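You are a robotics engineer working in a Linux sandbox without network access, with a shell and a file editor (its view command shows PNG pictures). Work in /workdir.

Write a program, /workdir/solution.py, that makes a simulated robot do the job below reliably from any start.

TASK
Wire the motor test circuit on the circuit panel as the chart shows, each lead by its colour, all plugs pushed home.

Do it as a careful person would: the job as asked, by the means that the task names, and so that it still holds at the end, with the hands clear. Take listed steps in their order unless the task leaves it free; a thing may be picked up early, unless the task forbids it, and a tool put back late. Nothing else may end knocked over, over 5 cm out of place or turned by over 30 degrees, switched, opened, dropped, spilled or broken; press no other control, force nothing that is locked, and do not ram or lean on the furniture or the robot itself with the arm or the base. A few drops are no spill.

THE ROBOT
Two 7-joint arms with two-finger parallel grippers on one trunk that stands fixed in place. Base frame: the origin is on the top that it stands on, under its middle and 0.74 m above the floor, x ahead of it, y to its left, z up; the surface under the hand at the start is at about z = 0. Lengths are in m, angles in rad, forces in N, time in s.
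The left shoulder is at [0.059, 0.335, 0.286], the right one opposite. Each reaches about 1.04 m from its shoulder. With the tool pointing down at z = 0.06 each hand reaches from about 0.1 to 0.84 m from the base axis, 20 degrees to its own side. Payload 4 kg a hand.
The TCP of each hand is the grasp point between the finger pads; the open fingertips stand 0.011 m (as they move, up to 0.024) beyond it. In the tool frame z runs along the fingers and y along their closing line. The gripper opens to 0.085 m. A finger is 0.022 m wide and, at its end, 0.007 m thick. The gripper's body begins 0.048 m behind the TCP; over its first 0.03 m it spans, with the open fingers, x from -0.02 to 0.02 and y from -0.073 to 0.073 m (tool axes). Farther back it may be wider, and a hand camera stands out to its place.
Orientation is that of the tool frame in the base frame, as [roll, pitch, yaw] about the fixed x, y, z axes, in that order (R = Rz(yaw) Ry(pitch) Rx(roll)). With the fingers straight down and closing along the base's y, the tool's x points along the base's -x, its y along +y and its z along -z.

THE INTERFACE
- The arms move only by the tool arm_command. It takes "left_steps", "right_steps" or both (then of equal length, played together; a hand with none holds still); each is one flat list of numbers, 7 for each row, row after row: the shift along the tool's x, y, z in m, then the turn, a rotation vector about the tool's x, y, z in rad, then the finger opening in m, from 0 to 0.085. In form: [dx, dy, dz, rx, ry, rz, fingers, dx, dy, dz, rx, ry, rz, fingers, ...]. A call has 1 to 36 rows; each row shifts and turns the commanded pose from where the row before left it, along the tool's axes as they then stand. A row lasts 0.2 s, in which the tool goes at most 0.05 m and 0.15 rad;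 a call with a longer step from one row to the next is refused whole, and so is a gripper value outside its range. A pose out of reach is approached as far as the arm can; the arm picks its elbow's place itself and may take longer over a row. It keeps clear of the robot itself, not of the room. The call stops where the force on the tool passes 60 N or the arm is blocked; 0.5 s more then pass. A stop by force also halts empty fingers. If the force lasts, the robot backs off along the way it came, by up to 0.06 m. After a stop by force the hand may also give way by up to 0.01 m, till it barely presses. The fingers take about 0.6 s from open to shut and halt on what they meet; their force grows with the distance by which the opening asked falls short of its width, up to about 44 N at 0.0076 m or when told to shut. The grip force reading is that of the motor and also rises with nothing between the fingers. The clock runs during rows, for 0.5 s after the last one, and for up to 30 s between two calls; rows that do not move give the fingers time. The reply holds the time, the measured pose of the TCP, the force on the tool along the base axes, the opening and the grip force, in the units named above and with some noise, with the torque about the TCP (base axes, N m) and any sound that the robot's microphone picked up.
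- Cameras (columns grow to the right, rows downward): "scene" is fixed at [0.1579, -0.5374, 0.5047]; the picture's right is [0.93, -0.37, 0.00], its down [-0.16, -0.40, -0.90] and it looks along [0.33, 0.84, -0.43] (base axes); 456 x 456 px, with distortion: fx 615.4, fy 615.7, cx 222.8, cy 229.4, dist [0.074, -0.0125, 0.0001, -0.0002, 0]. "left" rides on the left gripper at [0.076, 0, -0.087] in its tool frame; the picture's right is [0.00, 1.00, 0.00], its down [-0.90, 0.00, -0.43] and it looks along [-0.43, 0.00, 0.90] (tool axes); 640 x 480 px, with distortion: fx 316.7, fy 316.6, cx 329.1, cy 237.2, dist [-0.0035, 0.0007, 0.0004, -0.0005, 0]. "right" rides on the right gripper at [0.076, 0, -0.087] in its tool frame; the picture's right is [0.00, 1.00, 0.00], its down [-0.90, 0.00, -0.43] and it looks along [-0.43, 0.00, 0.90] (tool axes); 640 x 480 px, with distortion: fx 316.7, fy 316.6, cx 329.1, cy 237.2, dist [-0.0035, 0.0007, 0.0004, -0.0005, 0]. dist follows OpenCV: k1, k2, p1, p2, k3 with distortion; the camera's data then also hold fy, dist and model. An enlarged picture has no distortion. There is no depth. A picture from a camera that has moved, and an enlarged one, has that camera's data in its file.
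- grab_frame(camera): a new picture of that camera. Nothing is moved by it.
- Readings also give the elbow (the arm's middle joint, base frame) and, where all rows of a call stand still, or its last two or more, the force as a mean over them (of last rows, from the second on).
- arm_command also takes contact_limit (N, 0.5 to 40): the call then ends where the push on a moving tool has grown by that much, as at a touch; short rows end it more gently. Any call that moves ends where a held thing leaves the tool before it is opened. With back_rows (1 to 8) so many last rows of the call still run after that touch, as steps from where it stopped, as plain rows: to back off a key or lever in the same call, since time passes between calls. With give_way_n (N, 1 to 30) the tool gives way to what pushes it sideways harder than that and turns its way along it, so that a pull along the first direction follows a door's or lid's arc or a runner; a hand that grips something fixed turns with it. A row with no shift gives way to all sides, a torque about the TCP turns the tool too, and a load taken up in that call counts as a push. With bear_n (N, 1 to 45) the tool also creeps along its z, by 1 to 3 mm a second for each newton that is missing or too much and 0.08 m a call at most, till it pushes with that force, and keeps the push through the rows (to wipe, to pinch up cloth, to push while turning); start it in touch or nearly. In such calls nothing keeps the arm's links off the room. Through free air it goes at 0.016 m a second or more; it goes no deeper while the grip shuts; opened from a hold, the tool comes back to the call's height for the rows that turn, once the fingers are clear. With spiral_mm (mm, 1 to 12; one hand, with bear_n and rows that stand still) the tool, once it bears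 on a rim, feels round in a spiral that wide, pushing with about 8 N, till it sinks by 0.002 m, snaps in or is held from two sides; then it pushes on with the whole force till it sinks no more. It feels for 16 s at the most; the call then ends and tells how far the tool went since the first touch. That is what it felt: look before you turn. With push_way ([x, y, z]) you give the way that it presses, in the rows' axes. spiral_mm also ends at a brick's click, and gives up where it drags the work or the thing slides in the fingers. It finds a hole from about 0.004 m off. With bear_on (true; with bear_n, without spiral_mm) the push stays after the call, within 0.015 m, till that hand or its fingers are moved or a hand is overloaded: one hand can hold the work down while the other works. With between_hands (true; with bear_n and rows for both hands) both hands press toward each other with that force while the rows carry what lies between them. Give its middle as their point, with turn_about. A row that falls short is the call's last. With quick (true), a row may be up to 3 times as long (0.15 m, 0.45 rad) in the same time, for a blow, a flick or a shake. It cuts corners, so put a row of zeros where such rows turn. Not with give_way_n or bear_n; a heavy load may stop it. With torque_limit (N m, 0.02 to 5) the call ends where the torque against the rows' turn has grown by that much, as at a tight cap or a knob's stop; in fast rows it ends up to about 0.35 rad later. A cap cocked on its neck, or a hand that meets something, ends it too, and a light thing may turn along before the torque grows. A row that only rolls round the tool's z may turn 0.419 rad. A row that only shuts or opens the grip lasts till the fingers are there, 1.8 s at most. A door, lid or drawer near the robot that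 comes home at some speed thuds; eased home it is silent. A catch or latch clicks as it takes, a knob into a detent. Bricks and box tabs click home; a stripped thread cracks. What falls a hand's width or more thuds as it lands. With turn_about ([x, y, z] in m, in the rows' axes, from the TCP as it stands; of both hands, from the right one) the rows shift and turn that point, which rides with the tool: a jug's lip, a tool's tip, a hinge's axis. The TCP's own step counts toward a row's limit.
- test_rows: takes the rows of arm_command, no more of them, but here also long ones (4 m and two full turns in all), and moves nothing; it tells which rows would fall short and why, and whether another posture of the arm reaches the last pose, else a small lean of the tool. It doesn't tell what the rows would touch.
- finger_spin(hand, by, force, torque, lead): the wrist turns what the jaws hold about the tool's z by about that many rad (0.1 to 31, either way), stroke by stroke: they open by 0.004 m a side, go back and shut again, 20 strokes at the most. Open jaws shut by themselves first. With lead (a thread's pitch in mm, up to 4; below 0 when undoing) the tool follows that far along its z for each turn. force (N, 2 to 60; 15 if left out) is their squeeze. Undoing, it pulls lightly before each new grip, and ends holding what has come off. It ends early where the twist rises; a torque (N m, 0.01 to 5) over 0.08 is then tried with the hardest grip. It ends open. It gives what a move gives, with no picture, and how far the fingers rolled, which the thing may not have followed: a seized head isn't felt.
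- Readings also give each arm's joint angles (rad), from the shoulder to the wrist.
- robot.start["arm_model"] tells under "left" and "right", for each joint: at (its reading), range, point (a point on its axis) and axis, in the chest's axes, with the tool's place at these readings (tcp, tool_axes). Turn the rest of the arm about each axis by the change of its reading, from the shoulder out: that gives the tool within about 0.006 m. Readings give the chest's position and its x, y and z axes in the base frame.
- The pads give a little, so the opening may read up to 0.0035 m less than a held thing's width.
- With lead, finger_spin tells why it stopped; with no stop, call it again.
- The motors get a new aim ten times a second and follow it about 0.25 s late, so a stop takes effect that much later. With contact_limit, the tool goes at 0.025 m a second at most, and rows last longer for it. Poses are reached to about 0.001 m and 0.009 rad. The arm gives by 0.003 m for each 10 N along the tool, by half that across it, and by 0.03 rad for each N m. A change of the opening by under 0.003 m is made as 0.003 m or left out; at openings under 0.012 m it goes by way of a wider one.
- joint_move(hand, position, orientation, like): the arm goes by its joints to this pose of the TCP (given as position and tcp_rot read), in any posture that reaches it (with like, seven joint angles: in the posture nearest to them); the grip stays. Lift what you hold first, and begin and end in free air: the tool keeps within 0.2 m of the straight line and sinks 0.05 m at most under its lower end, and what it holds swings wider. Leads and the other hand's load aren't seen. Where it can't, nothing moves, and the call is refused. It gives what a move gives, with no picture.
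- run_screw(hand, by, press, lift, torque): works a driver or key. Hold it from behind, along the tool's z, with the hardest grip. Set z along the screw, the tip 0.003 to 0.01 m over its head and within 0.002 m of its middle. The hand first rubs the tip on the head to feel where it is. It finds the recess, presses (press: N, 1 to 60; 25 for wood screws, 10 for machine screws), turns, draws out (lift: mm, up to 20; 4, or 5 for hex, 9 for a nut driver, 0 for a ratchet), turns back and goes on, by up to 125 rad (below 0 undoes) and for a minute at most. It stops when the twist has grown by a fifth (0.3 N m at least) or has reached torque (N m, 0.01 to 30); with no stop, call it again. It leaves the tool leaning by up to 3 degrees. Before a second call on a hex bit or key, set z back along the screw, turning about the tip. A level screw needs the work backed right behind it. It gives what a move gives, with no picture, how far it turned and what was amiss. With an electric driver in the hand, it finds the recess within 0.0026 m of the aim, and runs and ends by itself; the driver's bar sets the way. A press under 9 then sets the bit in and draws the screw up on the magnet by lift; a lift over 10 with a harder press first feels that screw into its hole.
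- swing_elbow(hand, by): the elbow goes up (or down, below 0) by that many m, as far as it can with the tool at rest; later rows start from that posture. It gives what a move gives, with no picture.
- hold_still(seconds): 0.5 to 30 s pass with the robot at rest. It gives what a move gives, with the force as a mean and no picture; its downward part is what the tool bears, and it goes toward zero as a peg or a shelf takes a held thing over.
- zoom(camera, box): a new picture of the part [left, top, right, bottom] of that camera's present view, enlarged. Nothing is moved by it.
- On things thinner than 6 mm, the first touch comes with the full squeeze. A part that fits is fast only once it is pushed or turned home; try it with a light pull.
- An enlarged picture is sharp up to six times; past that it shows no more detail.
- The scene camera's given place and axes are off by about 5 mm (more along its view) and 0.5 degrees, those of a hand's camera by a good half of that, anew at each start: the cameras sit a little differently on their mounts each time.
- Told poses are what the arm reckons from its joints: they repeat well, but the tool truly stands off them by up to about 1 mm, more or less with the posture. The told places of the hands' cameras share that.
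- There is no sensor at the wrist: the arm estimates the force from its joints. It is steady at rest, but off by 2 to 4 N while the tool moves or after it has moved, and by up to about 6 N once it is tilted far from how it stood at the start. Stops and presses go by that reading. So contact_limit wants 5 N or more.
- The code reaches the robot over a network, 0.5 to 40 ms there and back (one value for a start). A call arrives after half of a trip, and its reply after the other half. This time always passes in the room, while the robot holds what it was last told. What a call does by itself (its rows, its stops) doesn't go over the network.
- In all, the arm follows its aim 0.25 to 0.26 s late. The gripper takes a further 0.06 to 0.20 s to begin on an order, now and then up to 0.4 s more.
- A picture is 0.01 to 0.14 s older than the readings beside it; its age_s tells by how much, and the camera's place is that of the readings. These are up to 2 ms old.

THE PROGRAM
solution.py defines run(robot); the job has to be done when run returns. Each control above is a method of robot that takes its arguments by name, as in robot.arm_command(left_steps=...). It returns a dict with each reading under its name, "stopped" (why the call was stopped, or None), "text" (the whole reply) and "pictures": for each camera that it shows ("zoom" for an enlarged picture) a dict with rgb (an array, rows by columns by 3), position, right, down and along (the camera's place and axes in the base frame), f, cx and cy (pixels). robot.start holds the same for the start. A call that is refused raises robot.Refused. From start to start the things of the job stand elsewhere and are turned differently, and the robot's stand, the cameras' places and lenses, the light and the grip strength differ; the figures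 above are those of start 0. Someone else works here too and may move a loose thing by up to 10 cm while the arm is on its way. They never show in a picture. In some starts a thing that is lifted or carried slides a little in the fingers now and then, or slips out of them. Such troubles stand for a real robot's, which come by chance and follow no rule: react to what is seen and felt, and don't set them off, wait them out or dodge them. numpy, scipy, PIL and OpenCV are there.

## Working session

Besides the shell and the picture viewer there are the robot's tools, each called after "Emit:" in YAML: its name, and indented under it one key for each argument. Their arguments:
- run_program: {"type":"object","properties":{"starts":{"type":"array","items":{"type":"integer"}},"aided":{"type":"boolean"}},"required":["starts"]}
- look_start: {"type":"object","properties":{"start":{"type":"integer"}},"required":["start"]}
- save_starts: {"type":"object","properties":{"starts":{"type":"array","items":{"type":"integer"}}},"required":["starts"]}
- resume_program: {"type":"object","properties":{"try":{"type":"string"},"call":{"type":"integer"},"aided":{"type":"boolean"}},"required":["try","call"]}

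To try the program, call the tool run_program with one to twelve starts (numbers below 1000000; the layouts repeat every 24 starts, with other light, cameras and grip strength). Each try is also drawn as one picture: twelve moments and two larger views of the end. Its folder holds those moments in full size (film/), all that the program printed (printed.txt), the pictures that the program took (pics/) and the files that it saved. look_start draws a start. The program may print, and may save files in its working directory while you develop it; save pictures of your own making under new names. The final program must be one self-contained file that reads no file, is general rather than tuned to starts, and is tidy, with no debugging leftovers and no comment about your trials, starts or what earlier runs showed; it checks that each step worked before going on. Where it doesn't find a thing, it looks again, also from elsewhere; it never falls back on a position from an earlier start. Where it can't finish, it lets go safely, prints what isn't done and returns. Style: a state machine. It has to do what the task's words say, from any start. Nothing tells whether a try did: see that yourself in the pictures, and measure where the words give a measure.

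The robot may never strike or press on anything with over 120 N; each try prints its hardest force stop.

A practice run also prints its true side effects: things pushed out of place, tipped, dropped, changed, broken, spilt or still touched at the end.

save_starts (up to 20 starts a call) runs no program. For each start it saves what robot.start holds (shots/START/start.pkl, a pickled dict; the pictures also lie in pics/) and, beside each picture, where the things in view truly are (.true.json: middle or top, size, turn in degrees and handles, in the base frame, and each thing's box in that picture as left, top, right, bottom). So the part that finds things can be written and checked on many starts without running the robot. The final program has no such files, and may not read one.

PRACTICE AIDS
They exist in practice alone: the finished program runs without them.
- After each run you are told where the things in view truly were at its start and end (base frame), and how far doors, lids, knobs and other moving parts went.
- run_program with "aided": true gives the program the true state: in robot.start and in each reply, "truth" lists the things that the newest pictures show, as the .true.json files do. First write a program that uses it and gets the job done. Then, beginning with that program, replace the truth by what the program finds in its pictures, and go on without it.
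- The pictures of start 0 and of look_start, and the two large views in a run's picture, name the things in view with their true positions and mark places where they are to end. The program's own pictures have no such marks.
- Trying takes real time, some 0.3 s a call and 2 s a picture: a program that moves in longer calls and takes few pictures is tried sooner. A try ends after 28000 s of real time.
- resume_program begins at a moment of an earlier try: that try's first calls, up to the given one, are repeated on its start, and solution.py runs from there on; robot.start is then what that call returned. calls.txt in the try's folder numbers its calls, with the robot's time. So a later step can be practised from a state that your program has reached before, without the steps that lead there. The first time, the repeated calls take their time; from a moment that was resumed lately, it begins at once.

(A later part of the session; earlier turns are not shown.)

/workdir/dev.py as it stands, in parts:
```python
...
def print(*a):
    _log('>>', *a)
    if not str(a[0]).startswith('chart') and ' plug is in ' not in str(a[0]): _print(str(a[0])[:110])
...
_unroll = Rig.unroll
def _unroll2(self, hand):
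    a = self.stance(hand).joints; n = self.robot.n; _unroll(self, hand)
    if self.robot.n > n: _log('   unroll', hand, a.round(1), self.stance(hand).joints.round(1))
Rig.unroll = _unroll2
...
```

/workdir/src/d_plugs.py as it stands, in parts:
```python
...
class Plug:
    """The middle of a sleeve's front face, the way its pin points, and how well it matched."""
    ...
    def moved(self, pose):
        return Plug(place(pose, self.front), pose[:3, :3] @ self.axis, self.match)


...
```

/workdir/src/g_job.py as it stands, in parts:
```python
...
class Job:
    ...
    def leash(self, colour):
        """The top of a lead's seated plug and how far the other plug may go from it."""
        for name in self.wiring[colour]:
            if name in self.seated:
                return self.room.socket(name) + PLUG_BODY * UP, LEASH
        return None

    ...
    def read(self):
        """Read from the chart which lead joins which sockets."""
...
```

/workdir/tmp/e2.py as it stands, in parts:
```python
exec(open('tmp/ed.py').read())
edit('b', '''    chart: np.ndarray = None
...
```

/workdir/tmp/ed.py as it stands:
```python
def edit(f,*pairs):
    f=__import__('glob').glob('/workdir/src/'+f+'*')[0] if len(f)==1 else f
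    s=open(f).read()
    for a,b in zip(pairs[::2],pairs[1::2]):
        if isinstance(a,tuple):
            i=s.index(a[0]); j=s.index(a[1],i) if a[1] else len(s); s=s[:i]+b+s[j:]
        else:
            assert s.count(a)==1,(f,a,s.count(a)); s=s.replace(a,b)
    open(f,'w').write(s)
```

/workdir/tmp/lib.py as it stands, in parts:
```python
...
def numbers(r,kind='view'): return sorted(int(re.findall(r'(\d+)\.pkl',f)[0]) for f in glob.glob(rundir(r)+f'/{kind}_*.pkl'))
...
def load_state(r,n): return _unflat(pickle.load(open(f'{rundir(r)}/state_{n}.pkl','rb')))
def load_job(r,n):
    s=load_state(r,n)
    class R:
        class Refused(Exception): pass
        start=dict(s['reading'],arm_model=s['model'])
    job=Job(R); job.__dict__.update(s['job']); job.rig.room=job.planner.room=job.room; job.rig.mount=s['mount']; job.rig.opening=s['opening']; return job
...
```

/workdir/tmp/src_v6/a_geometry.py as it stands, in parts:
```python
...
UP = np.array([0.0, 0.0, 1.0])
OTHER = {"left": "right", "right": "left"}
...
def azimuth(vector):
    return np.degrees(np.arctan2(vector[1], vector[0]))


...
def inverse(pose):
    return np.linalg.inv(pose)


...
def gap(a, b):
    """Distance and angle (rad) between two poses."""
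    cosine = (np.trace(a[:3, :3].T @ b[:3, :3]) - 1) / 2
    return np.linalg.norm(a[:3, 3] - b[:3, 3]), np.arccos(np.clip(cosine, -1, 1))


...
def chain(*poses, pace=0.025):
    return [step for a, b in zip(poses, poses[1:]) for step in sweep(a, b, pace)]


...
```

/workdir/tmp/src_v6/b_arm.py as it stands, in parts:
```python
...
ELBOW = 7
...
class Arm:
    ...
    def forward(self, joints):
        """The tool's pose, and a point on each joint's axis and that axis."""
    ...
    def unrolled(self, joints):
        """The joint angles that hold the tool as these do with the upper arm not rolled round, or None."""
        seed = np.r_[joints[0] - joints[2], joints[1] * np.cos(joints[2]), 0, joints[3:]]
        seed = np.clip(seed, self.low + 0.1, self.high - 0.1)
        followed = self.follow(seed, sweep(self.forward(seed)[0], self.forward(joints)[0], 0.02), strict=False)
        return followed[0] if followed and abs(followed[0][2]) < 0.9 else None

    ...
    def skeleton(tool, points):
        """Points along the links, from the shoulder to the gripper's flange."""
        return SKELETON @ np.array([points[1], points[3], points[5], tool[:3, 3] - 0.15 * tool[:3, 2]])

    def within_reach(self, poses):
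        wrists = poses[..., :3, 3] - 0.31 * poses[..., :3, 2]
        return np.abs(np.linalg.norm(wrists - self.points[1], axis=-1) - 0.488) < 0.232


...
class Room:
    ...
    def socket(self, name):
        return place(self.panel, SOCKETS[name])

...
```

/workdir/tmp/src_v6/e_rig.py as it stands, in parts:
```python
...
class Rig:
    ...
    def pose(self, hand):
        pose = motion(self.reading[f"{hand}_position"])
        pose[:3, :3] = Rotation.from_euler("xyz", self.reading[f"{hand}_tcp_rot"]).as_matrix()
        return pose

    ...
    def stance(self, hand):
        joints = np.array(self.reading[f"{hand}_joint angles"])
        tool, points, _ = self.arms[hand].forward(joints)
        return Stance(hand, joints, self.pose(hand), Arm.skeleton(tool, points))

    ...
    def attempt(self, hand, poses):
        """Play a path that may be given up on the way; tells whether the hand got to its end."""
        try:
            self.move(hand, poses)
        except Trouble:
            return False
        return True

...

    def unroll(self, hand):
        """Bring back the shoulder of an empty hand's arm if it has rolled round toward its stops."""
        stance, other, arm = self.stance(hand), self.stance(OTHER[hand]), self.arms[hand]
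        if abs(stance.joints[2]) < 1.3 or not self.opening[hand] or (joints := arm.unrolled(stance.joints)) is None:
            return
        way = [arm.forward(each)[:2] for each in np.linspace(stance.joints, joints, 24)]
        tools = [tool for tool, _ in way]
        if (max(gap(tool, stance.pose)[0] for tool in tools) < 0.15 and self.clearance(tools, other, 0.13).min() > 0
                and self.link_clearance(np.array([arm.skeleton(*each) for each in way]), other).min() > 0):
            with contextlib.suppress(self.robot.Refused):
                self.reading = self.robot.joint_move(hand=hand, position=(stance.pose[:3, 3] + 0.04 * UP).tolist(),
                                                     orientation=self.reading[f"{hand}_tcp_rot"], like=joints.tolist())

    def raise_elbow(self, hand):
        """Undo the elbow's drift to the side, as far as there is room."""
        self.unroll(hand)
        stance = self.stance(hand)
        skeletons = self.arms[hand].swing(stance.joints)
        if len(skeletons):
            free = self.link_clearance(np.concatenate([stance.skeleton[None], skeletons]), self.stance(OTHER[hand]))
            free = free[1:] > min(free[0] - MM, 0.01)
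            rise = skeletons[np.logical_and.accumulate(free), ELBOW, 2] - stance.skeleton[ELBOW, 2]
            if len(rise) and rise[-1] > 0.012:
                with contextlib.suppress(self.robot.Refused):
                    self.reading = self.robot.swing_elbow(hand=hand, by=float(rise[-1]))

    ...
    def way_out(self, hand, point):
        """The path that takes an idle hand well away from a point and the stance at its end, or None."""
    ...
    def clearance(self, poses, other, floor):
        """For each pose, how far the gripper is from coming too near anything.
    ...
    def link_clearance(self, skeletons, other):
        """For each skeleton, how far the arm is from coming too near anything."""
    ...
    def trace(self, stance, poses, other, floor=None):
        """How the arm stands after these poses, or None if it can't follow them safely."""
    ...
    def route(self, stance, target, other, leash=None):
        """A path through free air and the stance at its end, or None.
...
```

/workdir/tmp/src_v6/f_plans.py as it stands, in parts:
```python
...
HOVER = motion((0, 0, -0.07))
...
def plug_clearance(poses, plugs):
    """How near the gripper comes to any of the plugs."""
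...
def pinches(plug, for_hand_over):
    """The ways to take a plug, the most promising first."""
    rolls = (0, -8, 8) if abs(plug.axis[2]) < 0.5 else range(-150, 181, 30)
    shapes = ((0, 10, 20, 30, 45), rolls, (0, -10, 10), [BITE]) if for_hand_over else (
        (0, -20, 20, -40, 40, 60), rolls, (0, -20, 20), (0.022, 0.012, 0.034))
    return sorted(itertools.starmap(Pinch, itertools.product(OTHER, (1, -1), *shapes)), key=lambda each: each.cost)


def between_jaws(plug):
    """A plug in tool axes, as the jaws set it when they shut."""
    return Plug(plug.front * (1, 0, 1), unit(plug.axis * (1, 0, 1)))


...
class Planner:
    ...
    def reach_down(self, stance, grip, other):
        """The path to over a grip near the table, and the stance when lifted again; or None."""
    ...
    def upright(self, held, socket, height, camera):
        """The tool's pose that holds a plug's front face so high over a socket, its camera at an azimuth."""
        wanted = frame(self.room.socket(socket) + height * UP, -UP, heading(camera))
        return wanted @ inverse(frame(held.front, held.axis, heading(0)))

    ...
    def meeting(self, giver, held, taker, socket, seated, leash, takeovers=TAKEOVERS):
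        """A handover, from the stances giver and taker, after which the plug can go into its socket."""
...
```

```bash
cd /workdir && export OMP_NUM_THREADS=1 OPENBLAS_NUM_THREADS=1 && cat > tmp/t56.py <<'P'
exec(open('/workdir/tmp/lib.py').read())
job=load_job('031:58',457); rig=job.rig; pl=job.planner; e=job.errand; room=job.room
print(room.walls, job.seated, room.socket(e.socket), job.leash(e.colour))
for hand in OTHER:
  for ang in (20,10,4):
    held=Plug(np.array([0.004,0,0.037]),np.array([np.sin(np.radians(ang)),0,np.cos(np.radians(ang))]))
    row=[]
    for cam in range(-180,180,15):
        top,home=(pl.upright(held,e.socket,h,cam) for h in (0.075,0))
        r=rig.arms[hand].within_reach(home); pc=plug_clearance([home],job.standing)
        st=rig.stance(hand); c=rig.clearance([home,top],None,None).min()
        f=r and pc>=0.002 and rig.route(st,top,None,None); t=f and rig.trace(f[1],chain(top,home,home@HOVER),None)
        row.append('%d:%s'%(cam,'R' if not r else 'P' if pc<0.002 else 'C' if c<0 else 'route' if not f else 'trace' if not t else 'OK'))
    print(hand,ang,' '.join(row))
P
python tmp/t56.py; sed -n 1,199p src/b_arm.py | grep -n "def within_reach" -A22
```

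```text
{'left': (array([ 0.009,  1.   , -0.   ]), np.float64(0.4478203987312261)), 'back': (array([ 1.   , -0.009, -0.   ]), np.float64(0.6580000000000001))} ['BATTERY +', 'SWITCH 2', 'METER -', 'MOTOR +', 'SWITCH 1', 'METER +', 'BATTERY -'] [ 0.178 -0.22   0.04 ] (array([ 0.271, -0.048,  0.075]), 0.265)
left 20 -180:C -165:C -150:C -135:C -120:C -105:C -90:C -75:trace -60:OK -45:route -30:C -15:route 0:route 15:route 30:P 45:route 60:OK 75:C 90:OK 105:OK 120:OK 135:OK 150:P 165:trace
left 10 -180:C -165:C -150:C -135:C -120:C -105:C -90:C -75:OK -60:OK -45:OK -30:OK -15:OK 0:route 15:route 30:route 45:route 60:route 75:route 90:route 105:OK 120:OK 135:OK 150:OK 165:OK
left 4 -180:C -165:C -150:C -135:C -120:C -105:C -90:C -75:OK -60:OK -45:OK -30:OK -15:OK 0:route 15:route 30:route 45:route 60:route 75:route 90:route 105:OK 120:OK 135:OK 150:OK 165:OK
right 20 -180:R -165:R -150:R -135:R -120:R -105:R -90:R -75:R -60:R -45:R -30:R -15:R 0:route 15:route 30:P 45:route 60:route 75:C 90:route 105:R 120:R 135:R 150:R 165:R
right 10 -180:R -165:R -150:R -135:R -120:R -105:R -90:R -75:R -60:R -45:R -30:R -15:R 0:R 15:R 30:R 45:R 60:R 75:R 90:R 105:R 120:R 135:R 150:R 165:R
right 4 -180:R -165:R -150:R -135:R -120:R -105:R -90:R -75:R -60:R -45:R -30:R -15:R 0:R 15:R 30:R 45:R 60:R 75:R 90:R 105:R 120:R 135:R 150:R 165:R
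123:    def within_reach(self, poses):
124-        wrists = poses[..., :3, 3] - 0.31 * poses[..., :3, 2]
125-        return np.abs(np.linalg.norm(wrists - self.points[1], axis=-1) - 0.488) < 0.232
126-
127-
128-@dataclass
129-class Stance:
130-    """How an arm stands."""
131-    hand: str
132-    joints: np.ndarray
133-    pose: np.ndarray
134-    skeleton: np.ndarray
135-
136-    def screens(self):
137-        """The arm's links as boxes that hide things from a camera."""
138-        knots = self.skeleton[KNOTS]
139-        return [(frame(a, b - a, UP), np.array([[[-0.045, -0.045, 0], [0.045, 0.045, np.linalg.norm(b - a)]]]))
140-                for a, b in zip(knots, knots[1:])]
141-
142-
143-PANEL_BOX = np.array([[[*-PANEL_HALF, -0.1], [*PANEL_HALF, FACE]]])
144-# The parts on the panel as middle, half size and height; three boxes stand for the round motor.
145-PART_BOXES = np.array([[(x - a, y - b, 0), (x + a, y + b, FACE + height)] for x, y, a, b, height in MM * np.array(
```

```bash
cd /workdir && export OMP_NUM_THREADS=1 OPENBLAS_NUM_THREADS=1 && grep -h -A1 "^WATCH" runs/021_start10/log.txt runs/02*_start10/log.txt 2>/dev/null | grep -c . ; grep -h "MOTOR -" runs/0*_start10/log.txt | cut -c1-150 | tail -5; grep -h "'right', " runs/02[1-9]*/log.txt runs/03*/log.txt | cut -c1-120 | tail -12; cat > tmp/t57.py <<'P'
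exec(open('/workdir/tmp/lib.py').read())
for n in eval(sys.argv[1]):
  job=load_job('031:58',n); rig=job.rig; pl=job.planner; e=job.errand; room=job.room; plug=e.plug
  aside = functools.cache(lambda hand: (rig.way_out(hand, plug.front) or (None, rig.stance(hand)))[1])
  out=[]; k=0
  for pinch in pinches(plug,True):
    if pinch.hand!='right' or pinch.roll or pinch.skew: continue
    grip,st=pinch.pose(plug,room),rig.stance('right')
    if grip is None: out.append('g'); continue
    if not pl.reach_down(st,grip,None): out.append('r'); continue
    taker=rig.stance('left'); f=pl.reach_down(st,grip,taker) or pl.reach_down(st,grip,taker:=aside('left'))
    if not f: out.append('o'); continue
    m=pl.meeting(f[1],between_jaws(plug.moved(inverse(grip))),taker,e.socket,job.standing,job.leash(e.colour))
    out.append('(%d,%d)'%(pinch.side,pinch.lean)+('M' if m else 'm'))
  print(n,plug.front,round(azimuth(plug.axis)),out, rig.stance('right').joints.round(1))
P
python tmp/t57.py "[404,422,440,457,474,493,611]"
```

```text
0
>> chart: red BATTERY + to SWITCH 2; yellow SWITCH 1 to METER +; green BATTERY - to MOTOR -; blue METER - to MOTOR +
   green MOTOR - [0.367 0.048 0.014] az 77 el -63 m 0.52 ('left', 1, 40, 0, 0, 0.022) False {'r': 2, 'y': 2, 'g': 1, 'b': 2}
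>> green plug is in MOTOR -
   blue METER - [ 0.145 -0.021  0.006] az -50 el 0 m 0.33 ('right', 1, 0, 8, 0, 0.012) False {'r': 0, 'y': 1, 'b': 1}
   blue METER - [ 0.145 -0.021  0.006] az -50 el 0 m 0.33 ('right', 1, 0, 0, 0, 0.012) False {'r': 0, 'y': 1, 'b': 1}
   blue METER - [ 0.142 -0.02   0.006] az -54 el 0 m 0.33 ('right', -1, 0, 0, 0, 0.012) False {'r': 0, 'y': 0, 'b': 1}
   blue METER - [0.167 0.08  0.05 ] az -129 el 11 m 0.39 ('right', 1, -20, -8, -20, 0.012) False {'r': 0, 'y': 0, 'b': 1
   yellow METER + [0.302 0.415 0.006] az 111 el 0 m 0.60 ('right', 1, 20, -8, -10, 0.007) True {'r': 2, 'y': 1, 'g': 2, 
   blue METER - [0.274 0.113 0.006] az 122 el -17 m 0.56 ('right', 1, 20, -8, 0, 0.022) False {'r': 2, 'y': 2, 'g': 2, '
   blue METER - [0.394 0.208 0.006] az 116 el 0 m 0.64 ('right', 1, 0, 0, 0, 0.022) False {'r': 2, 'y': 2, 'g': 2, 'b': 
   yellow SWITCH 1 [0.418 0.231 0.006] az -165 el 0 m 0.62 ('right', 1, 0, 0, 0, 0.007) True {'r': 2, 'y': 2, 'g': 2}
   yellow SWITCH 1 [0.237 0.534 0.006] az 92 el 0 m 0.58 ('right', 1, 40, 0, 0, 0.034) False {'y': 2}
   blue MOTOR + [0.193 0.374 0.006] az 106 el 0 m 0.41 ('right', 1, 20, 8, 0, 0.007) True {'r': 2, 'y': 2, 'g': 2, 'b': 
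   blue MOTOR + [0.272 0.354 0.006] az 43 el 0 m 0.56 ('right', 1, 10, 0, 0, 0.007) True {'r': 2, 'y': 2, 'g': 2, 'b': 1
   red BATTERY + [0.471 0.183 0.006] az -29 el 0 m 0.61 ('right', 1, 0, 0, 0, 0.007) True {'r': 2, 'g': 2}
404 [0.374 0.087 0.005] 41 ['g', 'r', 'g', 'r', 'r', 'r', 'r', 'r', 'r', 'r'] [ 2.4 -1.2  1.5  2.   0.5  0.8  1.2]
422 [0.361 0.184 0.006] 69 ['r', 'r', 'r', 'r', 'r', 'r', 'r', 'r', 'r', 'r'] [ 2.6 -1.   1.8  2.   0.3  0.5  1.5]
440 [0.268 0.157 0.006] 81 ['r', 'r', 'r', 'r', 'r', 'r', 'r', 'r', 'r', 'r'] [ 2.6 -1.   1.9  2.   0.2  0.5  1.7]
457 [0.277 0.102 0.006] 80 ['r', 'r', 'r', 'r', 'r', 'r', 'r', 'r', 'r', 'r'] [ 2.6 -1.   1.9  2.   0.2  0.5  1.7]
474 [0.326 0.128 0.006] 70 ['r', 'r', 'r', 'r', 'r', 'r', 'r', 'r', 'r', 'r'] [ 2.6 -1.   1.9  2.   0.2  0.5  1.7]
493 [0.336 0.076 0.006] 43 ['r', 'r', 'r', 'r', 'r', 'r', 'r', 'r', 'r', 'r'] [ 2.6 -1.   1.9  2.   0.2  0.5  1.7]
611 [0.418 0.154 0.006] 55 ['r', 'r', 'r', 'r', 'r', 'r', 'r', 'r', 'r', 'r'] [ 2.6 -1.   1.9  2.   0.2  0.5  1.7]
```

```bash
cd /workdir && export OMP_NUM_THREADS=1 OPENBLAS_NUM_THREADS=1 && sed -n 20,122p src/b_arm.py; sed -n 181,246p src/e_rig.py; cat > tmp/t58.py <<'P'
exec(open('/workdir/tmp/lib.py').read())
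for n in numbers('031:58','state'):
  s=load_state('031:58',n)
  if s['state'] not in('approach','watch') or not 330<n<480: continue
  job=load_job('031:58',n); rig=job.rig; hand='right'
  stance, other, arm = rig.stance(hand), rig.stance(OTHER[hand]), rig.arms[hand]
  j=arm.unrolled(stance.joints); print(n,s['state'],stance.joints.round(1),stance.pose[:3,3],stance.skeleton[ELBOW],end=' ')
  if j is None: print(None); continue
  way = [arm.forward(each)[:2] for each in np.linspace(stance.joints, j, 24)]; tools = [tool for tool, _ in way]
  print(j.round(1), np.round([max(gap(tool, stance.pose)[0] for tool in tools), rig.clearance(tools, other, 0.13).min(), rig.link_clearance(np.array([arm.skeleton(*each) for each in way]), other).min()],3))
P
python tmp/t58.py
```

```text
    return np.array(boxes) * MM


NARROW = 0.021
HAND_BOXES = gripper_boxes(NARROW)
FINGER_POINTS = box_points(HAND_BOXES[:FINGER_BOXES], 0.011)
HAND_POINTS = box_points(HAND_BOXES[FINGER_BOXES:], 0.045)
# How far each of these points has to stay from the table and the panel.
MARGINS = np.r_[np.full(len(FINGER_POINTS), 0.0005), np.where(HAND_POINTS[:, 2] > -0.02, 0.002, 0.008)]
# The arm's thickness at the points of its skeleton; the elbow and the wrist stand out.
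LINK_RADII = MM * np.array([50, 47, 47, 47, 47, 47, 55, 75, 55, 47, 47, 47, 50, 62, 50, 42, 42, 42])
ELBOW = 7
KNOTS = [0, ELBOW, 13, 17]
SKELETON = np.column_stack([np.interp(np.arange(18), KNOTS, knot) for knot in np.eye(4)])


class Arm:
    """The kinematics of one arm."""

    def __init__(self, model, chest):
        self.at = np.array(model["at"])
        self.low, self.high = np.array(model["range"]).T
        self.points = place(chest, model["point"])
        self.axes = unit(np.array(model["axis"]) @ chest[:3, :3].T)
        x, _, z = np.array(model["tool_axes"])
        self.tool = chest @ frame(model["tcp"], z, x)
        self.skew = np.cross(self.axes[:, None], -np.eye(3))
        self.skew_twice = self.skew @ self.skew

    def forward(self, joints):
        """The tool's pose, and a point on each joint's axis and that axis."""
        change = (joints - self.at)[:, None, None]
        links = np.tile(np.eye(4), (8, 1, 1))
        links[1:, :3, :3] += np.sin(change) * self.skew + (1 - np.cos(change)) * self.skew_twice
        links[1:, :3, 3] = self.points - (links[1:, :3, :3] @ self.points[..., None])[..., 0]
        for index in range(2, 8):
            links[index] = links[index - 1] @ links[index]
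        turns = links[:7, :3, :3]
        points = (turns @ self.points[..., None])[..., 0] + links[:7, :3, 3]
        return links[7] @ self.tool, points, (turns @ self.axes[..., None])[..., 0]

    @staticmethod
    def jacobian(tool, points, axes):
        arms = tool[:3, 3] - points
        sway = axes[:, [1, 2, 0]] * arms[:, [2, 0, 1]] - axes[:, [2, 0, 1]] * arms[:, [1, 2, 0]]
        return np.hstack([sway, axes]).T

    def follow(self, joints, poses, strict=True):
        """The last joint angles and the skeletons along these poses; None if the arm can't.

        Unless strict, only the last pose has to be reached.
        """
        skeletons = []
        tool, points, axes = self.forward(joints)
        margin = min(0.07, (joints - self.low).min() - 0.01, (self.high - joints).min() - 0.01)
        for pose in poses:
            before = joints
            for _ in range(2 + (pose is poses[-1])):
                error = np.concatenate([pose[:3, 3] - tool[:3, 3],
                                        cv2.Rodrigues(pose[:3, :3] @ tool[:3, :3].T)[0].ravel()])
                jacobian = self.jacobian(tool, points, axes)
                joints = joints + jacobian.T @ np.linalg.solve(jacobian @ jacobian.T + 1e-5 * np.eye(6), error)
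                tool, points, axes = self.forward(joints)
            if (strict or pose is poses[-1]) and (
                    np.linalg.norm(pose[:3, 3] - tool[:3, 3]) > MM or joints[3] < 0.3
                    or strict and np.abs(joints - before).max() > 0.6
                    or (joints < self.low + margin).any() or (joints > self.high - margin).any()):
                return None
            skeletons.append(self.skeleton(tool, points))
        return joints, np.array(skeletons)

    def swing(self, joints):
        """The skeletons while the elbow goes up as far as it can with the tool at rest."""
        rest, skeletons = self.forward(joints)[0], []
        for _ in range(40):
            tool, points, axes = self.forward(joints)
            idle = np.linalg.svd(self.jacobian(tool, points, axes))[2][-1]
            rise = np.cross(axes[:3], points[3] - points[:3])[:, 2] @ idle[:3]
            if abs(rise) < 0.012 or not (followed := self.follow(joints + 0.08 * np.sign(rise) * idle, [rest])):
                break
            joints = followed[0]
            if (joints < self.low + 0.1).any() or (joints > self.high - 0.1).any():
                break
            skeletons.append(followed[1][0])
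        return np.array(skeletons)

    def unrolled(self, joints):
        """The joint angles that hold the tool as these do with the upper arm not rolled round, or None."""
        seed = np.r_[joints[0] - joints[2], joints[1] * np.cos(joints[2]), 0, joints[3:]]
        seed = np.clip(seed, self.low + 0.1, self.high - 0.1)
        followed = self.follow(seed, sweep(self.forward(seed)[0], self.forward(joints)[0], 0.02), strict=False)
        return followed[0] if followed and abs(followed[0][2]) < 0.9 else None

    @staticmethod
    def is_flipped(joints):
        """Whether the wrist is rolled round and bent backward, which leaves it little range."""
        return abs(joints[4]) > 1.6 and joints[5] < 0.1

    @staticmethod
    def skeleton(tool, points):
        """Points along the links, from the shoulder to the gripper's flange."""
        return SKELETON @ np.array([points[1], points[3], points[5], tool[:3, 3] - 0.15 * tool[:3, 2]])

    def take_view(self, hand, points, sight, distance, top=None):
        """Bring a hand's camera to where it shows most of the points, seen about along sight.

        With top, a direction, the picture's top should lie that way. Tells whether it got there.
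        """
        middle, stance, other = points.mean(0), self.stance(hand), self.stance(OTHER[hand])
        ways = frame(middle, sight, heading(0))[:3, :3]
        options = []
        for (side, off), scale, spin in itertools.product(
                [(0, 0), *itertools.product(range(0, 360, 60), (15, 30))], (1, 0.85, 1.2), range(0, 360, 30)):
            along = ways @ heading(side, off - 90)
            camera = frame(middle - scale * distance * along, along, ways @ heading(spin))
            pose = camera @ motion(turn=(-0.28, 0, 0)) @ inverse(CAMERA)
            way, turn = gap(stance.pose, pose)
            cost = off / 60 + abs(scale - 1) + way + 0.15 * turn
            options.append((cost + (0 if top is None else angle_between(pose[:3, 0], top) / 60), pose))
        costs, poses = map(np.array, zip(*options))
        fit = self.arms[hand].within_reach(poses)
        fit[fit] = self.clearance(poses[fit], other, 0.11) > 0 if fit.any() else False
        queue = sorted((cost, index, False) for index, cost in enumerate(costs) if fit[index])
        for _ in range(400):
            if not queue:
                break
            cost, index, rated = heapq.heappop(queue)
            if not rated:
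                shown = Camera(poses[index] @ CAMERA, self.screens(hand, poses[index])).shows(points).mean()
                if shown > 0.4:
                    heapq.heappush(queue, (cost + 6 * (1 - shown), index, True))
            elif found := self.route(stance, poses[index], other):
                return self.attempt(hand, found[0])
        return False

    def way_out(self, hand, point):
        """The path that takes an idle hand well away from a point and the stance at its end, or None."""
        stance, other = self.stance(hand), self.stance(OTHER[hand])
        side = self.arms[hand].points[1][1]
        poses = np.array([
            frame((x, side * share, z), heading(0, 90 - tilt), heading(yaw, 1))
            for x, share, z, tilt, yaw in itertools.product(
                (0.2, 0.28, 0.36, 0.44, 0.52), (0.4, 0.8, 1.0, 1.3, 1.6), (0.22, 0.32, 0.42), (-15, 0),
                range(0, 360, 90))])
        poses = poses[self.arms[hand].within_reach(poses)]
        poses = poses[self.clearance(poses, other, 0.11) > 0]
        for pose in sorted(poses, key=lambda pose: gap(stance.pose, pose) @ np.array([0.2, 0.03])
                           - min(np.linalg.norm((pose[:3, 3] - point) * (1, 1, 0.4)), 0.45))[:120]:
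            if found := self.route(stance, pose, other):
                return found
        return None

    def make_room(self, hand, point):
        if found := self.way_out(hand, point):
            self.attempt(hand, found[0])

    def back_off(self, hand):
        """Draw a hand back from whatever it is near, and up."""
        for _ in range(2):
            stance, other = self.stance(hand), self.stance(OTHER[hand])
            back, height = -stance.pose[:3, 2], stance.pose[2, 3]
            if height > 0.145 and np.linalg.norm(stance.pose[:3, 3] - other.pose[:3, 3]) > 0.12:
                return
            rise = max(0.16 - height, 0.04)
            for shift in (rise * back, rise * UP, rise * UP + 0.05 * heading(0), rise * UP - 0.05 * heading(0)):
                poses = sweep(stance.pose, shifted(stance.pose, shift), 0.02)
                if self.trace(stance, poses, other):
                    self.play(hand, poses)
                    break
345 watch [1.4 0.4 0.2 1.6 0.  1.5 0.3] [ 0.18  -0.009  0.243] [ 0.087 -0.152  0.666] [1.3 0.4 0.  1.6 0.1 1.5 0.2] [0.001 0.046 0.01 ]
350 approach [ 0.7  0.6  0.6  2.2 -1.4  1.2  2.6] [ 0.358 -0.019  0.173] [ 0.241 -0.198  0.642] [ 0.2  0.5  0.   2.2 -1.3  0.9  2.5] [ 0.006  0.012 -0.008]
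364 watch [ 0.7  0.6  0.6  2.2 -1.4  1.2  2.6] [ 0.358 -0.019  0.173] [ 0.241 -0.198  0.642] [ 0.2  0.5  0.   2.2 -1.3  0.9  2.5] [ 0.006  0.012 -0.008]
369 approach [ 0.7  0.6  0.6  2.2 -1.4  1.2  2.6] [ 0.358 -0.019  0.173] [ 0.241 -0.198  0.642] [ 0.2  0.5  0.   2.2 -1.3  0.9  2.5] [ 0.006  0.012 -0.008]
399 watch [ 2.5 -0.1  1.2  2.2  0.4  0.9  1.8] [ 0.221 -0.06   0.23 ] [ 0.083 -0.335  0.706] [1.3 0.  0.  2.2 0.3 0.8 1.9] [0.007 0.057 0.076]
404 approach [ 2.4 -1.2  1.5  2.   0.5  0.8  1.2] [ 0.396 -0.061  0.233] [ 0.344 -0.588  0.459] [ 0.4  0.5  0.4  2.  -1.1  1.3  2.8] [ 0.171  0.073 -0.05 ]
415 watch [ 2.4 -1.2  1.5  2.   0.5  0.8  1.2] [ 0.395 -0.061  0.233] [ 0.343 -0.588  0.46 ] [ 0.4  0.5  0.5  2.  -1.1  1.3  2.8] [ 0.17   0.074 -0.05 ]
422 approach [ 2.6 -1.   1.8  2.   0.3  0.5  1.5] [ 0.389 -0.011  0.175] [ 0.368 -0.52   0.501] [-0.3  0.7 -0.7  2.  -0.8  0.7  2.5] [ 0.26  -0.001 -0.06 ]
433 watch [ 2.6 -1.   1.8  2.   0.3  0.5  1.5] [ 0.388 -0.011  0.175] [ 0.367 -0.52   0.502] [-0.3  0.7 -0.7  2.  -0.8  0.7  2.5] [ 0.26  -0.001 -0.06 ]
440 approach [ 2.6 -1.   1.9  2.   0.2  0.5  1.7] [ 0.388 -0.011  0.176] [ 0.36  -0.51   0.519] [-0.2  0.7 -0.7  2.  -0.8  0.7  2.5] [ 0.253  0.    -0.059]
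451 watch [ 2.6 -1.   1.9  2.   0.2  0.5  1.7] [ 0.388 -0.011  0.176] [ 0.36  -0.51   0.519] [-0.2  0.7 -0.7  2.  -0.8  0.7  2.5] [ 0.253  0.    -0.059]
457 approach [ 2.6 -1.   1.9  2.   0.2  0.5  1.7] [ 0.388 -0.011  0.176] [ 0.36  -0.51   0.519] [-0.2  0.7 -0.7  2.  -0.8  0.7  2.5] [ 0.253  0.    -0.059]
468 watch [ 2.6 -1.   1.9  2.   0.2  0.5  1.7] [ 0.388 -0.011  0.176] [ 0.36  -0.51   0.519] [-0.2  0.7 -0.7  2.  -0.8  0.7  2.5] [ 0.254 -0.    -0.06 ]
474 approach [ 2.6 -1.   1.9  2.   0.2  0.5  1.7] [ 0.389 -0.011  0.176] [ 0.361 -0.509  0.519] [-0.2  0.7 -0.7  2.  -0.8  0.7  2.5] [ 0.254  0.    -0.06 ]
```

```bash
cd /workdir && export OMP_NUM_THREADS=1 OPENBLAS_NUM_THREADS=1 && sed -i 's/^  aside = /  ref=load_state("031:58",369)["reading"]; rig.reading={**rig.reading,**{k:v for k,v in ref.items() if k.startswith("right")}}\n  aside = /' tmp/t57.py && time python tmp/t57.py "[404,422,440,457,474,493,611,1100]"
```

```text
404 [0.374 0.087 0.005] 41 ['g', '(1,10)m', 'g', '(1,20)m', '(-1,10)m', '(1,30)m', 'r', 'r', 'r', 'r'] [ 0.7  0.6  0.6  2.2 -1.4  1.2  2.6]
422 [0.361 0.184 0.006] 69 ['(1,0)M', '(1,10)m', 'r', '(1,20)m', 'r', '(1,30)m', 'r', '(-1,30)m', '(1,45)m', 'r'] [ 0.7  0.6  0.6  2.2 -1.4  1.2  2.6]
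440 [0.268 0.157 0.006] 81 ['r', '(1,10)m', 'r', 'r', 'r', '(1,30)m', 'r', '(-1,30)m', 'r', 'r'] [ 0.7  0.6  0.6  2.2 -1.4  1.2  2.6]
457 [0.277 0.102 0.006] 80 ['(1,0)M', '(1,10)m', 'r', 'r', 'r', '(1,30)m', 'r', '(-1,30)m', 'r', 'r'] [ 0.7  0.6  0.6  2.2 -1.4  1.2  2.6]
474 [0.326 0.128 0.006] 70 ['(1,0)M', '(1,10)m', 'r', '(1,20)m', 'r', '(1,30)m', 'r', 'r', 'r', 'r'] [ 0.7  0.6  0.6  2.2 -1.4  1.2  2.6]
493 [0.336 0.076 0.006] 43 ['(1,0)M', '(1,10)m', 'r', '(1,20)m', 'r', 'r', 'r', 'r', 'r', 'r'] [ 0.7  0.6  0.6  2.2 -1.4  1.2  2.6]
611 [0.418 0.154 0.006] 55 ['o', 'o', 'o', 'o', 'r', '(1,30)m', 'r', '(-1,30)m', '(1,45)m', 'r'] [ 0.7  0.6  0.6  2.2 -1.4  1.2  2.6]
1100 [ 0.377 -0.05   0.006] -13 ['(1,0)M', 'r', '(-1,0)m', 'r', '(-1,10)m', 'r', '(-1,20)m', 'r', 'r', 'r'] [ 0.7  0.6  0.6  2.2 -1.4  1.2  2.6]
real	0m33.295s
user	0m33.040s
sys	0m0.164s
```

```bash
cd /workdir && export OMP_NUM_THREADS=1 OPENBLAS_NUM_THREADS=1 && python - <<'P'
exec(open('tmp/ed.py').read())
edit('e',('    def unroll(self, hand):','    def raise_elbow(self, hand):'),'''    def unrolling(self, stance):
        """The joint angles without the roll of the shoulder, if the arm is free to swing there; else None."""
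        arm, other = self.arms[stance.hand], self.stance(OTHER[stance.hand])
        if (joints := arm.unrolled(stance.joints)) is None:
            return None
        way = [arm.forward(each)[:2] for each in np.linspace(stance.joints, joints, 24)]
        tools, skeletons = [tool for tool, _ in way], np.array([arm.skeleton(*each) for each in way])
        free = min(self.clearance(tools, other, 0.13).min(), self.link_clearance(skeletons, other).min())
        return joints if free > 0 and max(gap(tool, stance.pose)[0] for tool in tools) < 0.15 else None

    def unroll(self, hand, anywhere=False):
        """Bring back the shoulder of an empty hand's arm if it has rolled round toward its stops.

        With anywhere, the hand first goes to where there is room for that.
        """
        stance = self.stance(hand)
        if abs(stance.joints[2]) < 1.0 or not self.opening[hand]:
            return
        if anywhere and abs(stance.joints[2]) > 1.3 and self.unrolling(stance) is None:
            if found := self.way_out(hand, stance.pose[:3, 3], lambda end: self.unrolling(end) is not None):
                self.attempt(hand, found[0])
        if (joints := self.unrolling(self.stance(hand))) is not None:
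            with contextlib.suppress(self.robot.Refused):
                self.reading = self.robot.joint_move(hand=hand, position=(self.pose(hand)[:3, 3] + 0.04 * UP).tolist(),
                                                     orientation=self.reading[f"{hand}_tcp_rot"], like=joints.tolist())

''',
'''    def way_out(self, hand, point):
        """The path that takes an idle hand well away from a point and the stance at its end, or None."""
''','''    def way_out(self, hand, point, suits=bool):
        """The path that takes an idle hand well away from a point to a stance that suits, and that stance; or None."""
''',
'''            if found := self.route(stance, pose, other):
                return found
        return None

    def make_room''','''            if (found := self.route(stance, pose, other)) and suits(found[1]):
                return found
        return None

    def make_room''')
edit('g','''        for hand in OTHER:
            rig.raise_elbow(hand)
        stuck''','''        for hand in OTHER:
            rig.unroll(hand, anywhere=True)
            rig.raise_elbow(hand)
        stuck''')
s=open('dev.py').read().replace('def _unroll2(self, hand):','def _unroll2(self, hand, **k):').replace('_unroll(self, hand)\n','_unroll(self, hand, **k)\n'); open('dev.py','w').write(s)
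P
cat > tmp/t59.py <<'P'
exec(open('/workdir/tmp/lib.py').read())
tot=0
for d in sorted(glob.glob('runs/0[23][1-7]_start*')):
  r=d[5:8]+':'+d.split('start')[1]; last={}
  if r<'027': continue
  for n in numbers(r,'state'):
    s=load_state(r,n)
    if s['state'] not in('approach','watch'): continue
    tot+=1
    for hand in OTHER:
      j=np.array(s['reading'][hand+'_joint angles'])
      if abs(j[2])<1.0 or hand in last and abs(j-last[hand]).max()<0.3: continue
      last[hand]=j
      job=load_job(r,n); rig=job.rig; st=rig.stance(hand); u=rig.unrolling(st); t=time.time(); w=None
      if u is None and abs(j[2])>1.3: w=rig.way_out(hand,st.pose[:3,3],lambda e: rig.unrolling(e) is not None)
      print(r,n,s['state'],hand[0],j.round(1),'here' if u is not None else (w[1].pose[:3,3],w[1].joints.round(1)) if w else '-','%.1fs'%(time.time()-t))
print(tot)
P
python tmp/t59.py
```

```text
027:28 67 watch r [ 1.7  0.5  1.6  2.  -0.6  1.4 -0.3] here 0.0s
027:28 161 approach l [ 1.5  0.4  1.1  1.5 -0.1  1.6 -2. ] here 0.0s
027:28 175 watch l [ 1.7  0.2  1.1  2.1 -0.   1.1 -2.1] here 0.0s
027:28 180 approach l [ 1.5  0.4  1.1  1.5 -0.1  1.6 -2. ] here 0.0s
027:28 289 watch r [ 1.6  0.2  1.4  2.4 -0.7  0.7 -1.4] (array([ 0.2  , -0.534,  0.22 ]), array([ 1.4,  0.1,  2.5,  2.2, -0.1,  1. , -0.4])) 0.2s
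027:28 325 watch r [2.4 0.2 1.3 2.1 0.2 0.8 2. ] here 0.0s
027:29 62 watch r [2.3 0.  1.1 2.2 0.3 0.9 1.7] here 0.0s
027:29 68 approach r [ 1.4  0.3  1.1  2.2 -1.3  0.9  2. ] here 0.0s
027:29 84 watch r [ 1.2  0.3  1.4  2.1 -0.3  1.   2. ] here 0.0s
027:29 380 watch r [ 1.1  0.6  1.2  1.8 -0.8  1.7 -0.4] - 0.0s
027:35 20 watch r [ 0.9 -0.7  1.2  2.2  0.7  1.3 -0. ] here 0.0s
027:35 119 watch r [ 2.2  0.2  1.1  2.4 -0.   0.6  2. ] - 0.0s
027:35 219 watch l [ 0.7  0.6  1.1  1.6 -0.4  1.5 -2.6] - 0.0s
027:35 527 watch l [ 0.6  0.5  1.1  1.1 -0.4  1.8 -2.8] - 0.0s
027:35 749 approach r [ 2.3  0.3  1.2  2.4 -2.4  0.1  2.2] - 0.0s
027:35 960 approach r [ 1.8  0.1  1.2  2.  -0.7  0.8 -2.4] here 0.0s
027:35 1048 watch r [ 2.6 -1.   1.4  2.2  0.8  1.1 -2.5] (array([ 0.2  , -0.535,  0.22 ]), array([ 1.4, -1.1,  1.1,  2.1,  0.8,  1.9, -2.2])) 0.2s
027:35 1055 approach r [ 2.9 -1.3  1.1  2.1  1.5  1.2 -0.5] - 0.0s
027:39 217 watch r [ 0.6  0.8 -1.1  1.4  0.7  1.3  2.9] - 0.0s
027:39 427 watch r [ 0.9  0.8 -1.   1.3  1.   1.4  1.4] here 0.0s
027:40 193 approach l [-0.6 -0.1  1.1  2.1 -0.4  1.4  1.7] here 0.0s
027:40 356 watch l [-0.2  0.8 -1.2  1.8  0.7  1.9  3. ] - 0.0s
027:40 356 watch r [ 1.1  0.9  1.4  1.5 -0.9  1.5 -2.8] (array([ 0.28 , -0.534,  0.22 ]), array([ 0.5,  0.4,  1.6,  2.1, -0.4,  1.1, -1.8])) 0.1s
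027:40 395 watch r [ 1.2  1.1  1.   0.5 -1.2  2.  -0.9] here 0.0s
031:30 110 approach l [-1.3  0.5 -1.8  1.7  0.7  1.7 -2.2] (array([0.52 , 0.537, 0.32 ]), array([-1. ,  0.9, -1.5,  1.2,  0.9,  1.8, -1.8])) 0.4s
031:30 122 watch r [ 1.7  0.1  1.1  2.1 -0.1  1.  -2.1] here 0.0s
031:30 127 approach l [-2.3 -0.4 -1.1  1.8 -0.4  1.5 -0.3] here 0.0s
031:30 274 watch r [ 0.6  0.6 -1.1  1.7  0.8  1.   2.3] here 0.0s
031:30 363 watch l [-1.   0.8 -1.1  1.4  0.7  1.4 -0.1] here 0.0s
031:32 170 watch l [-0.4  1.2 -1.3  1.4  0.4  1.9  0.4] (array([0.52 , 0.536, 0.22 ]), array([-1. ,  0.8, -1.2,  1.4,  0.7,  1.4, -0.2])) 0.3s
031:45 128 watch l [ 1.4  1.4  1.9  2.3 -0.5  0.9 -0.9] (array([0.2  , 0.134, 0.22 ]), array([ 2.8, -0.2,  2. ,  2.1, -0. ,  1.1,  2.4])) 0.3s
031:45 572 watch l [ 0.   1.1 -1.1  1.4  0.4  2.   0.5] - 0.0s
031:52 20 watch r [ 0.9 -0.7  1.2  2.2  0.7  1.3  0. ] here 0.0s
031:52 60 watch r [ 1.4  0.4  1.3  2.  -0.6  1.5 -0.3] here 0.0s
031:52 328 watch r [ 1.5  0.2  1.3  2.4 -0.7  0.8 -1.4] (array([ 0.2  , -0.535,  0.22 ]), array([ 1.4, -0.2,  2. ,  2.1,  0.4,  1.2, -2.7])) 0.4s
031:52 371 watch r [ 2.6 -0.1  1.4  2.2  0.6  0.8  1.9] here 0.0s
031:58 307 watch r [ 1.2  0.2  1.4  2.1 -0.3  1.   2. ] here 0.0s
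031:58 399 watch r [ 2.5 -0.1  1.2  2.2  0.4  0.9  1.8] here 0.0s
031:58 404 approach r [ 2.4 -1.2  1.5  2.   0.5  0.8  1.2] (array([ 0.28 , -0.533,  0.22 ]), array([ 1.3, -0.8,  1.3,  2.1,  0.8,  1.4,  1.3])) 0.1s
031:58 422 approach r [ 2.6 -1.   1.8  2.   0.3  0.5  1.5] - 1.2s
031:58 937 watch l [ 1.2  1.   1.2  1.3 -0.3  1.9 -2.1] here 0.0s
031:58 944 approach r [-0.7  0.6 -1.1  2.1 -0.6  0.6  1.8] here 0.0s
031:58 1335 watch r [-1.5  0.6 -1.4  1.9  0.7  1.2  1.4] here 0.0s
031:58 1408 watch l [ 1.2  0.5  1.3  1.8 -0.6  1.2 -1.9] here 0.0s
031:59 65 watch r [ 2.2  0.1  1.6  2.2 -0.4  1.1 -0.9] here 0.0s
031:59 369 watch r [ 1.3 -0.9  1.2  2.1  0.8  1.5  2.7] - 0.0s
031:71 20 watch r [ 0.9 -0.8  1.2  2.2  0.7  1.3 -0.1] here 0.0s
031:71 72 watch r [ 1.6  0.2  1.2  2.  -0.4  1.4 -0.4] here 0.0s
031:71 246 watch r [ 1.4  0.6  1.1  1.6 -0.5  1.7  0.1] - 0.0s
031:71 306 watch l [-0.6 -0.6 -1.1  2.1 -0.9  1.2 -0.7] - 0.0s
031:71 396 watch r [ 2.5 -1.   1.2  2.   0.7  1.4 -2.5] - 0.0s
031:71 436 watch r [ 1.9 -0.1  1.2  2.2 -0.1  0.7 -2.4] here 0.0s
031:71 440 approach r [ 1.9  0.2  1.1  2.1 -0.8  0.5 -1.9] here 0.0s
031:71 505 watch r [ 1.3 -1.1  1.1  2.4  0.4  1.1 -2.6] - 0.0s
365
```

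```bash
cd /workdir && export OMP_NUM_THREADS=1 OPENBLAS_NUM_THREADS=1 && cat > tmp/t60.py <<'P'
exec(open('/workdir/tmp/lib.py').read())
for r,n,hand in [('031:58',422,'right'),('031:58',440,'right'),('031:58',404,'right'),('027:35',1055,'right'),('031:71',396,'right'),('031:71',505,'right'),('031:59',369,'right'),('031:45',128,'left'),('031:52',328,'right'),('027:40',356,'right'),('031:30',110,'left')]:
  job=load_job(r,n); rig=job.rig; st=rig.stance(hand); print(r,n,st.joints.round(1),st.pose[:3,3])
  for name,pt in (('own',st.pose[:3,3]),('far',5*UP),('other',rig.pose(OTHER[hand])[:3,3])):
    t=time.time(); w=rig.way_out(hand,pt,lambda e: rig.unrolling(e) is not None)
    print('   ',name,(w[1].pose[:3,3],w[1].joints.round(1),rig.unrolling(w[1]).round(1)) if w else '-','%.1fs'%(time.time()-t))
P
python tmp/t60.py
```

```text
031:58 422 [ 2.6 -1.   1.8  2.   0.3  0.5  1.5] [ 0.389 -0.011  0.175]
    own - 1.2s
    far - 0.8s
    other - 1.1s
031:58 440 [ 2.6 -1.   1.9  2.   0.2  0.5  1.7] [ 0.388 -0.011  0.176]
    own - 1.6s
    far - 0.7s
    other - 1.1s
031:58 404 [ 2.4 -1.2  1.5  2.   0.5  0.8  1.2] [ 0.396 -0.061  0.233]
    own (array([ 0.28 , -0.533,  0.22 ]), array([ 1.3, -0.8,  1.3,  2.1,  0.8,  1.4,  1.3]), array([-0.2,  0.1,  0.6,  2.1, -0.1,  1. ,  2.4])) 0.1s
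    far (array([ 0.28 , -0.267,  0.22 ]), array([ 1.8, -0.4,  1.2,  2.3,  0.4,  1.1,  0.7]), array([ 0.6, -0.1,  0.3,  2.2,  0. ,  1. ,  1.3])) 0.4s
    other (array([ 0.28 , -0.333,  0.22 ]), array([ 1.6, -0.5,  1.1,  2.3,  0.5,  1.2,  0.8]), array([ 0.4, -0.1,  0.4,  2.3,  0.1,  1. ,  1.5])) 0.1s
027:35 1055 [ 2.9 -1.3  1.1  2.1  1.5  1.2 -0.5] [0.338 0.048 0.222]
    own (array([ 0.2  , -0.334,  0.22 ]), array([ 2.3, -1.3,  0.7,  2.3,  0.5,  1.9, -0.3]), array([ 2.1, -1.1,  0.9,  2.3,  0.5,  1.7,  0. ])) 0.3s
    far (array([ 0.2  , -0.267,  0.22 ]), array([ 2.5, -1. ,  0.7,  2.4,  0.6,  1.7, -0.5]), array([ 2.2, -0.9,  0.8,  2.4,  0.6,  1.4, -0.2])) 0.3s
    other (array([ 0.2  , -0.267,  0.22 ]), array([ 2.5, -1. ,  0.7,  2.4,  0.6,  1.7, -0.5]), array([ 2.2, -0.9,  0.8,  2.4,  0.6,  1.4, -0.2])) 0.2s
031:71 396 [ 2.5 -1.   1.2  2.   0.7  1.4 -2.5] [ 0.316 -0.153  0.23 ]
    own - 0.5s
    far - 0.7s
    other (array([ 0.2  , -0.434,  0.22 ]), array([ 1.5, -1.1,  0.7,  2.4,  0.6,  1.7, -2.6]), array([ 1.3, -0.9,  0.8,  2.4,  0.6,  1.5, -2.3])) 0.1s
031:71 505 [ 1.3 -1.1  1.1  2.4  0.4  1.1 -2.6] [ 0.215 -0.302  0.219]
    own - 0.5s
    far (array([ 0.2  , -0.267,  0.22 ]), array([ 1.9, -0.5,  1.2,  2.3,  0.3,  1.3, -2.5]), array([ 0.6, -0.1,  0.4,  2.3, -0.1,  1.2, -1.8])) 0.1s
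    other (array([ 0.2  , -0.267,  0.22 ]), array([ 1.9, -0.5,  1.2,  2.3,  0.3,  1.3, -2.5]), array([ 0.6, -0.1,  0.4,  2.3, -0.1,  1.2, -1.8])) 0.1s
031:59 369 [ 1.3 -0.9  1.2  2.1  0.8  1.5  2.7] [ 0.279 -0.534  0.221]
    own (array([ 0.2  , -0.133,  0.22 ]), array([ 1.5, -0.1,  0.5,  2.2,  0. ,  1. ,  2.2]), array([ 1. , -0. ,  0. ,  2.2,  0. ,  1. ,  2.2])) 0.1s
    far (array([ 0.2  , -0.534,  0.42 ]), array([-0.3, -0.2,  0.5,  1.7,  0.1,  1.7, -2.3]), array([-0.9, -0.2,  0.1,  1.6,  0. ,  1.7, -2.2])) 0.2s
    other (array([ 0.2  , -0.534,  0.42 ]), array([-0.3, -0.2,  0.5,  1.7,  0.1,  1.7, -2.3]), array([-0.9, -0.2,  0.1,  1.6,  0. ,  1.7, -2.2])) 0.2s
031:45 128 [ 1.4  1.4  1.9  2.3 -0.5  0.9 -0.9] [0.33  0.428 0.23 ]
    own (array([0.2  , 0.134, 0.22 ]), array([ 2.8, -0.2,  2. ,  2.1, -0. ,  1.1,  2.4]), array([ 0.7,  0.1,  0. ,  2.1, -0.2,  1.1,  2.5])) 0.3s
    far (array([0.36 , 0.436, 0.22 ]), array([ 0.8,  0.5,  1.7,  2.1, -0.6,  1.2, -0.5]), array([-0.6,  0.1, -0.3,  2. ,  0. ,  1. , -1.3])) 0.1s
    other (array([0.36 , 0.436, 0.22 ]), array([ 0.8,  0.5,  1.7,  2.1, -0.6,  1.2, -0.5]), array([-0.6,  0.1, -0.3,  2. ,  0. ,  1. , -1.3])) 0.1s
031:52 328 [ 1.5  0.2  1.3  2.4 -0.7  0.8 -1.4] [ 0.294 -0.161  0.158]
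    own (array([ 0.2  , -0.535,  0.22 ]), array([ 1.4, -0.2,  2. ,  2.1,  0.4,  1.2, -2.7]), array([-0.7,  0.1,  0. ,  2.1,  0.2,  1.1, -2.5])) 0.4s
    far (array([ 0.2  , -0.134,  0.22 ]), array([ 1.9,  0.2,  1.4,  2.1, -0.4,  1.2, -1.9]), array([ 0.6,  0.1, -0.1,  2.1, -0.2,  1.1, -2.2])) 0.1s
    other (array([ 0.28 , -0.535,  0.22 ]), array([ 1.4, -0.1,  2.1,  2.1,  0.2,  1. , -2.5]), array([-0.7,  0.1,  0. ,  2.1, -0. ,  1. , -2.4])) 0.3s
027:40 356 [ 1.1  0.9  1.4  1.5 -0.9  1.5 -2.8] [ 0.519 -0.134  0.221]
    own (array([ 0.28 , -0.534,  0.22 ]), array([ 0.5,  0.4,  1.6,  2.1, -0.4,  1.1, -1.8]), array([-0.9,  0.1, -0.2,  2.1,  0. ,  1. , -2.4])) 0.1s
    far (array([ 0.36 , -0.434,  0.22 ]), array([ 0.8,  0.5,  1.6,  2.1, -0.6,  1.2, -2.1]), array([-0.5,  0.1, -0.2,  2. ,  0. ,  1. , -2.8])) 0.5s
    other (array([ 0.36 , -0.434,  0.22 ]), array([ 0.8,  0.5,  1.6,  2.1, -0.6,  1.2, -2.1]), array([-0.5,  0.1, -0.2,  2. ,  0. ,  1. , -2.8])) 0.5s
031:30 110 [-1.3  0.5 -1.8  1.7  0.7  1.7 -2.2] [0.353 0.414 0.353]
    own (array([0.52 , 0.537, 0.32 ]), array([-1. ,  0.9, -1.5,  1.2,  0.9,  1.8, -1.8]), array([-0.3,  0.5,  0.3,  1.2, -0.1,  1.5, -1. ])) 0.4s
    far (array([0.36 , 0.436, 0.32 ]), array([-1.4,  0.7, -1.9,  1.8,  0.7,  1.6, -2.1]), array([ 0.2,  0. ,  0.6,  1.8, -0. ,  1.3, -1.2])) 0.1s
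    other (array([0.52 , 0.537, 0.32 ]), array([-1. ,  0.9, -1.5,  1.2,  0.9,  1.8, -1.8]), array([-0.3,  0.5,  0.3,  1.2, -0.1,  1.5, -1. ])) 0.1s
```

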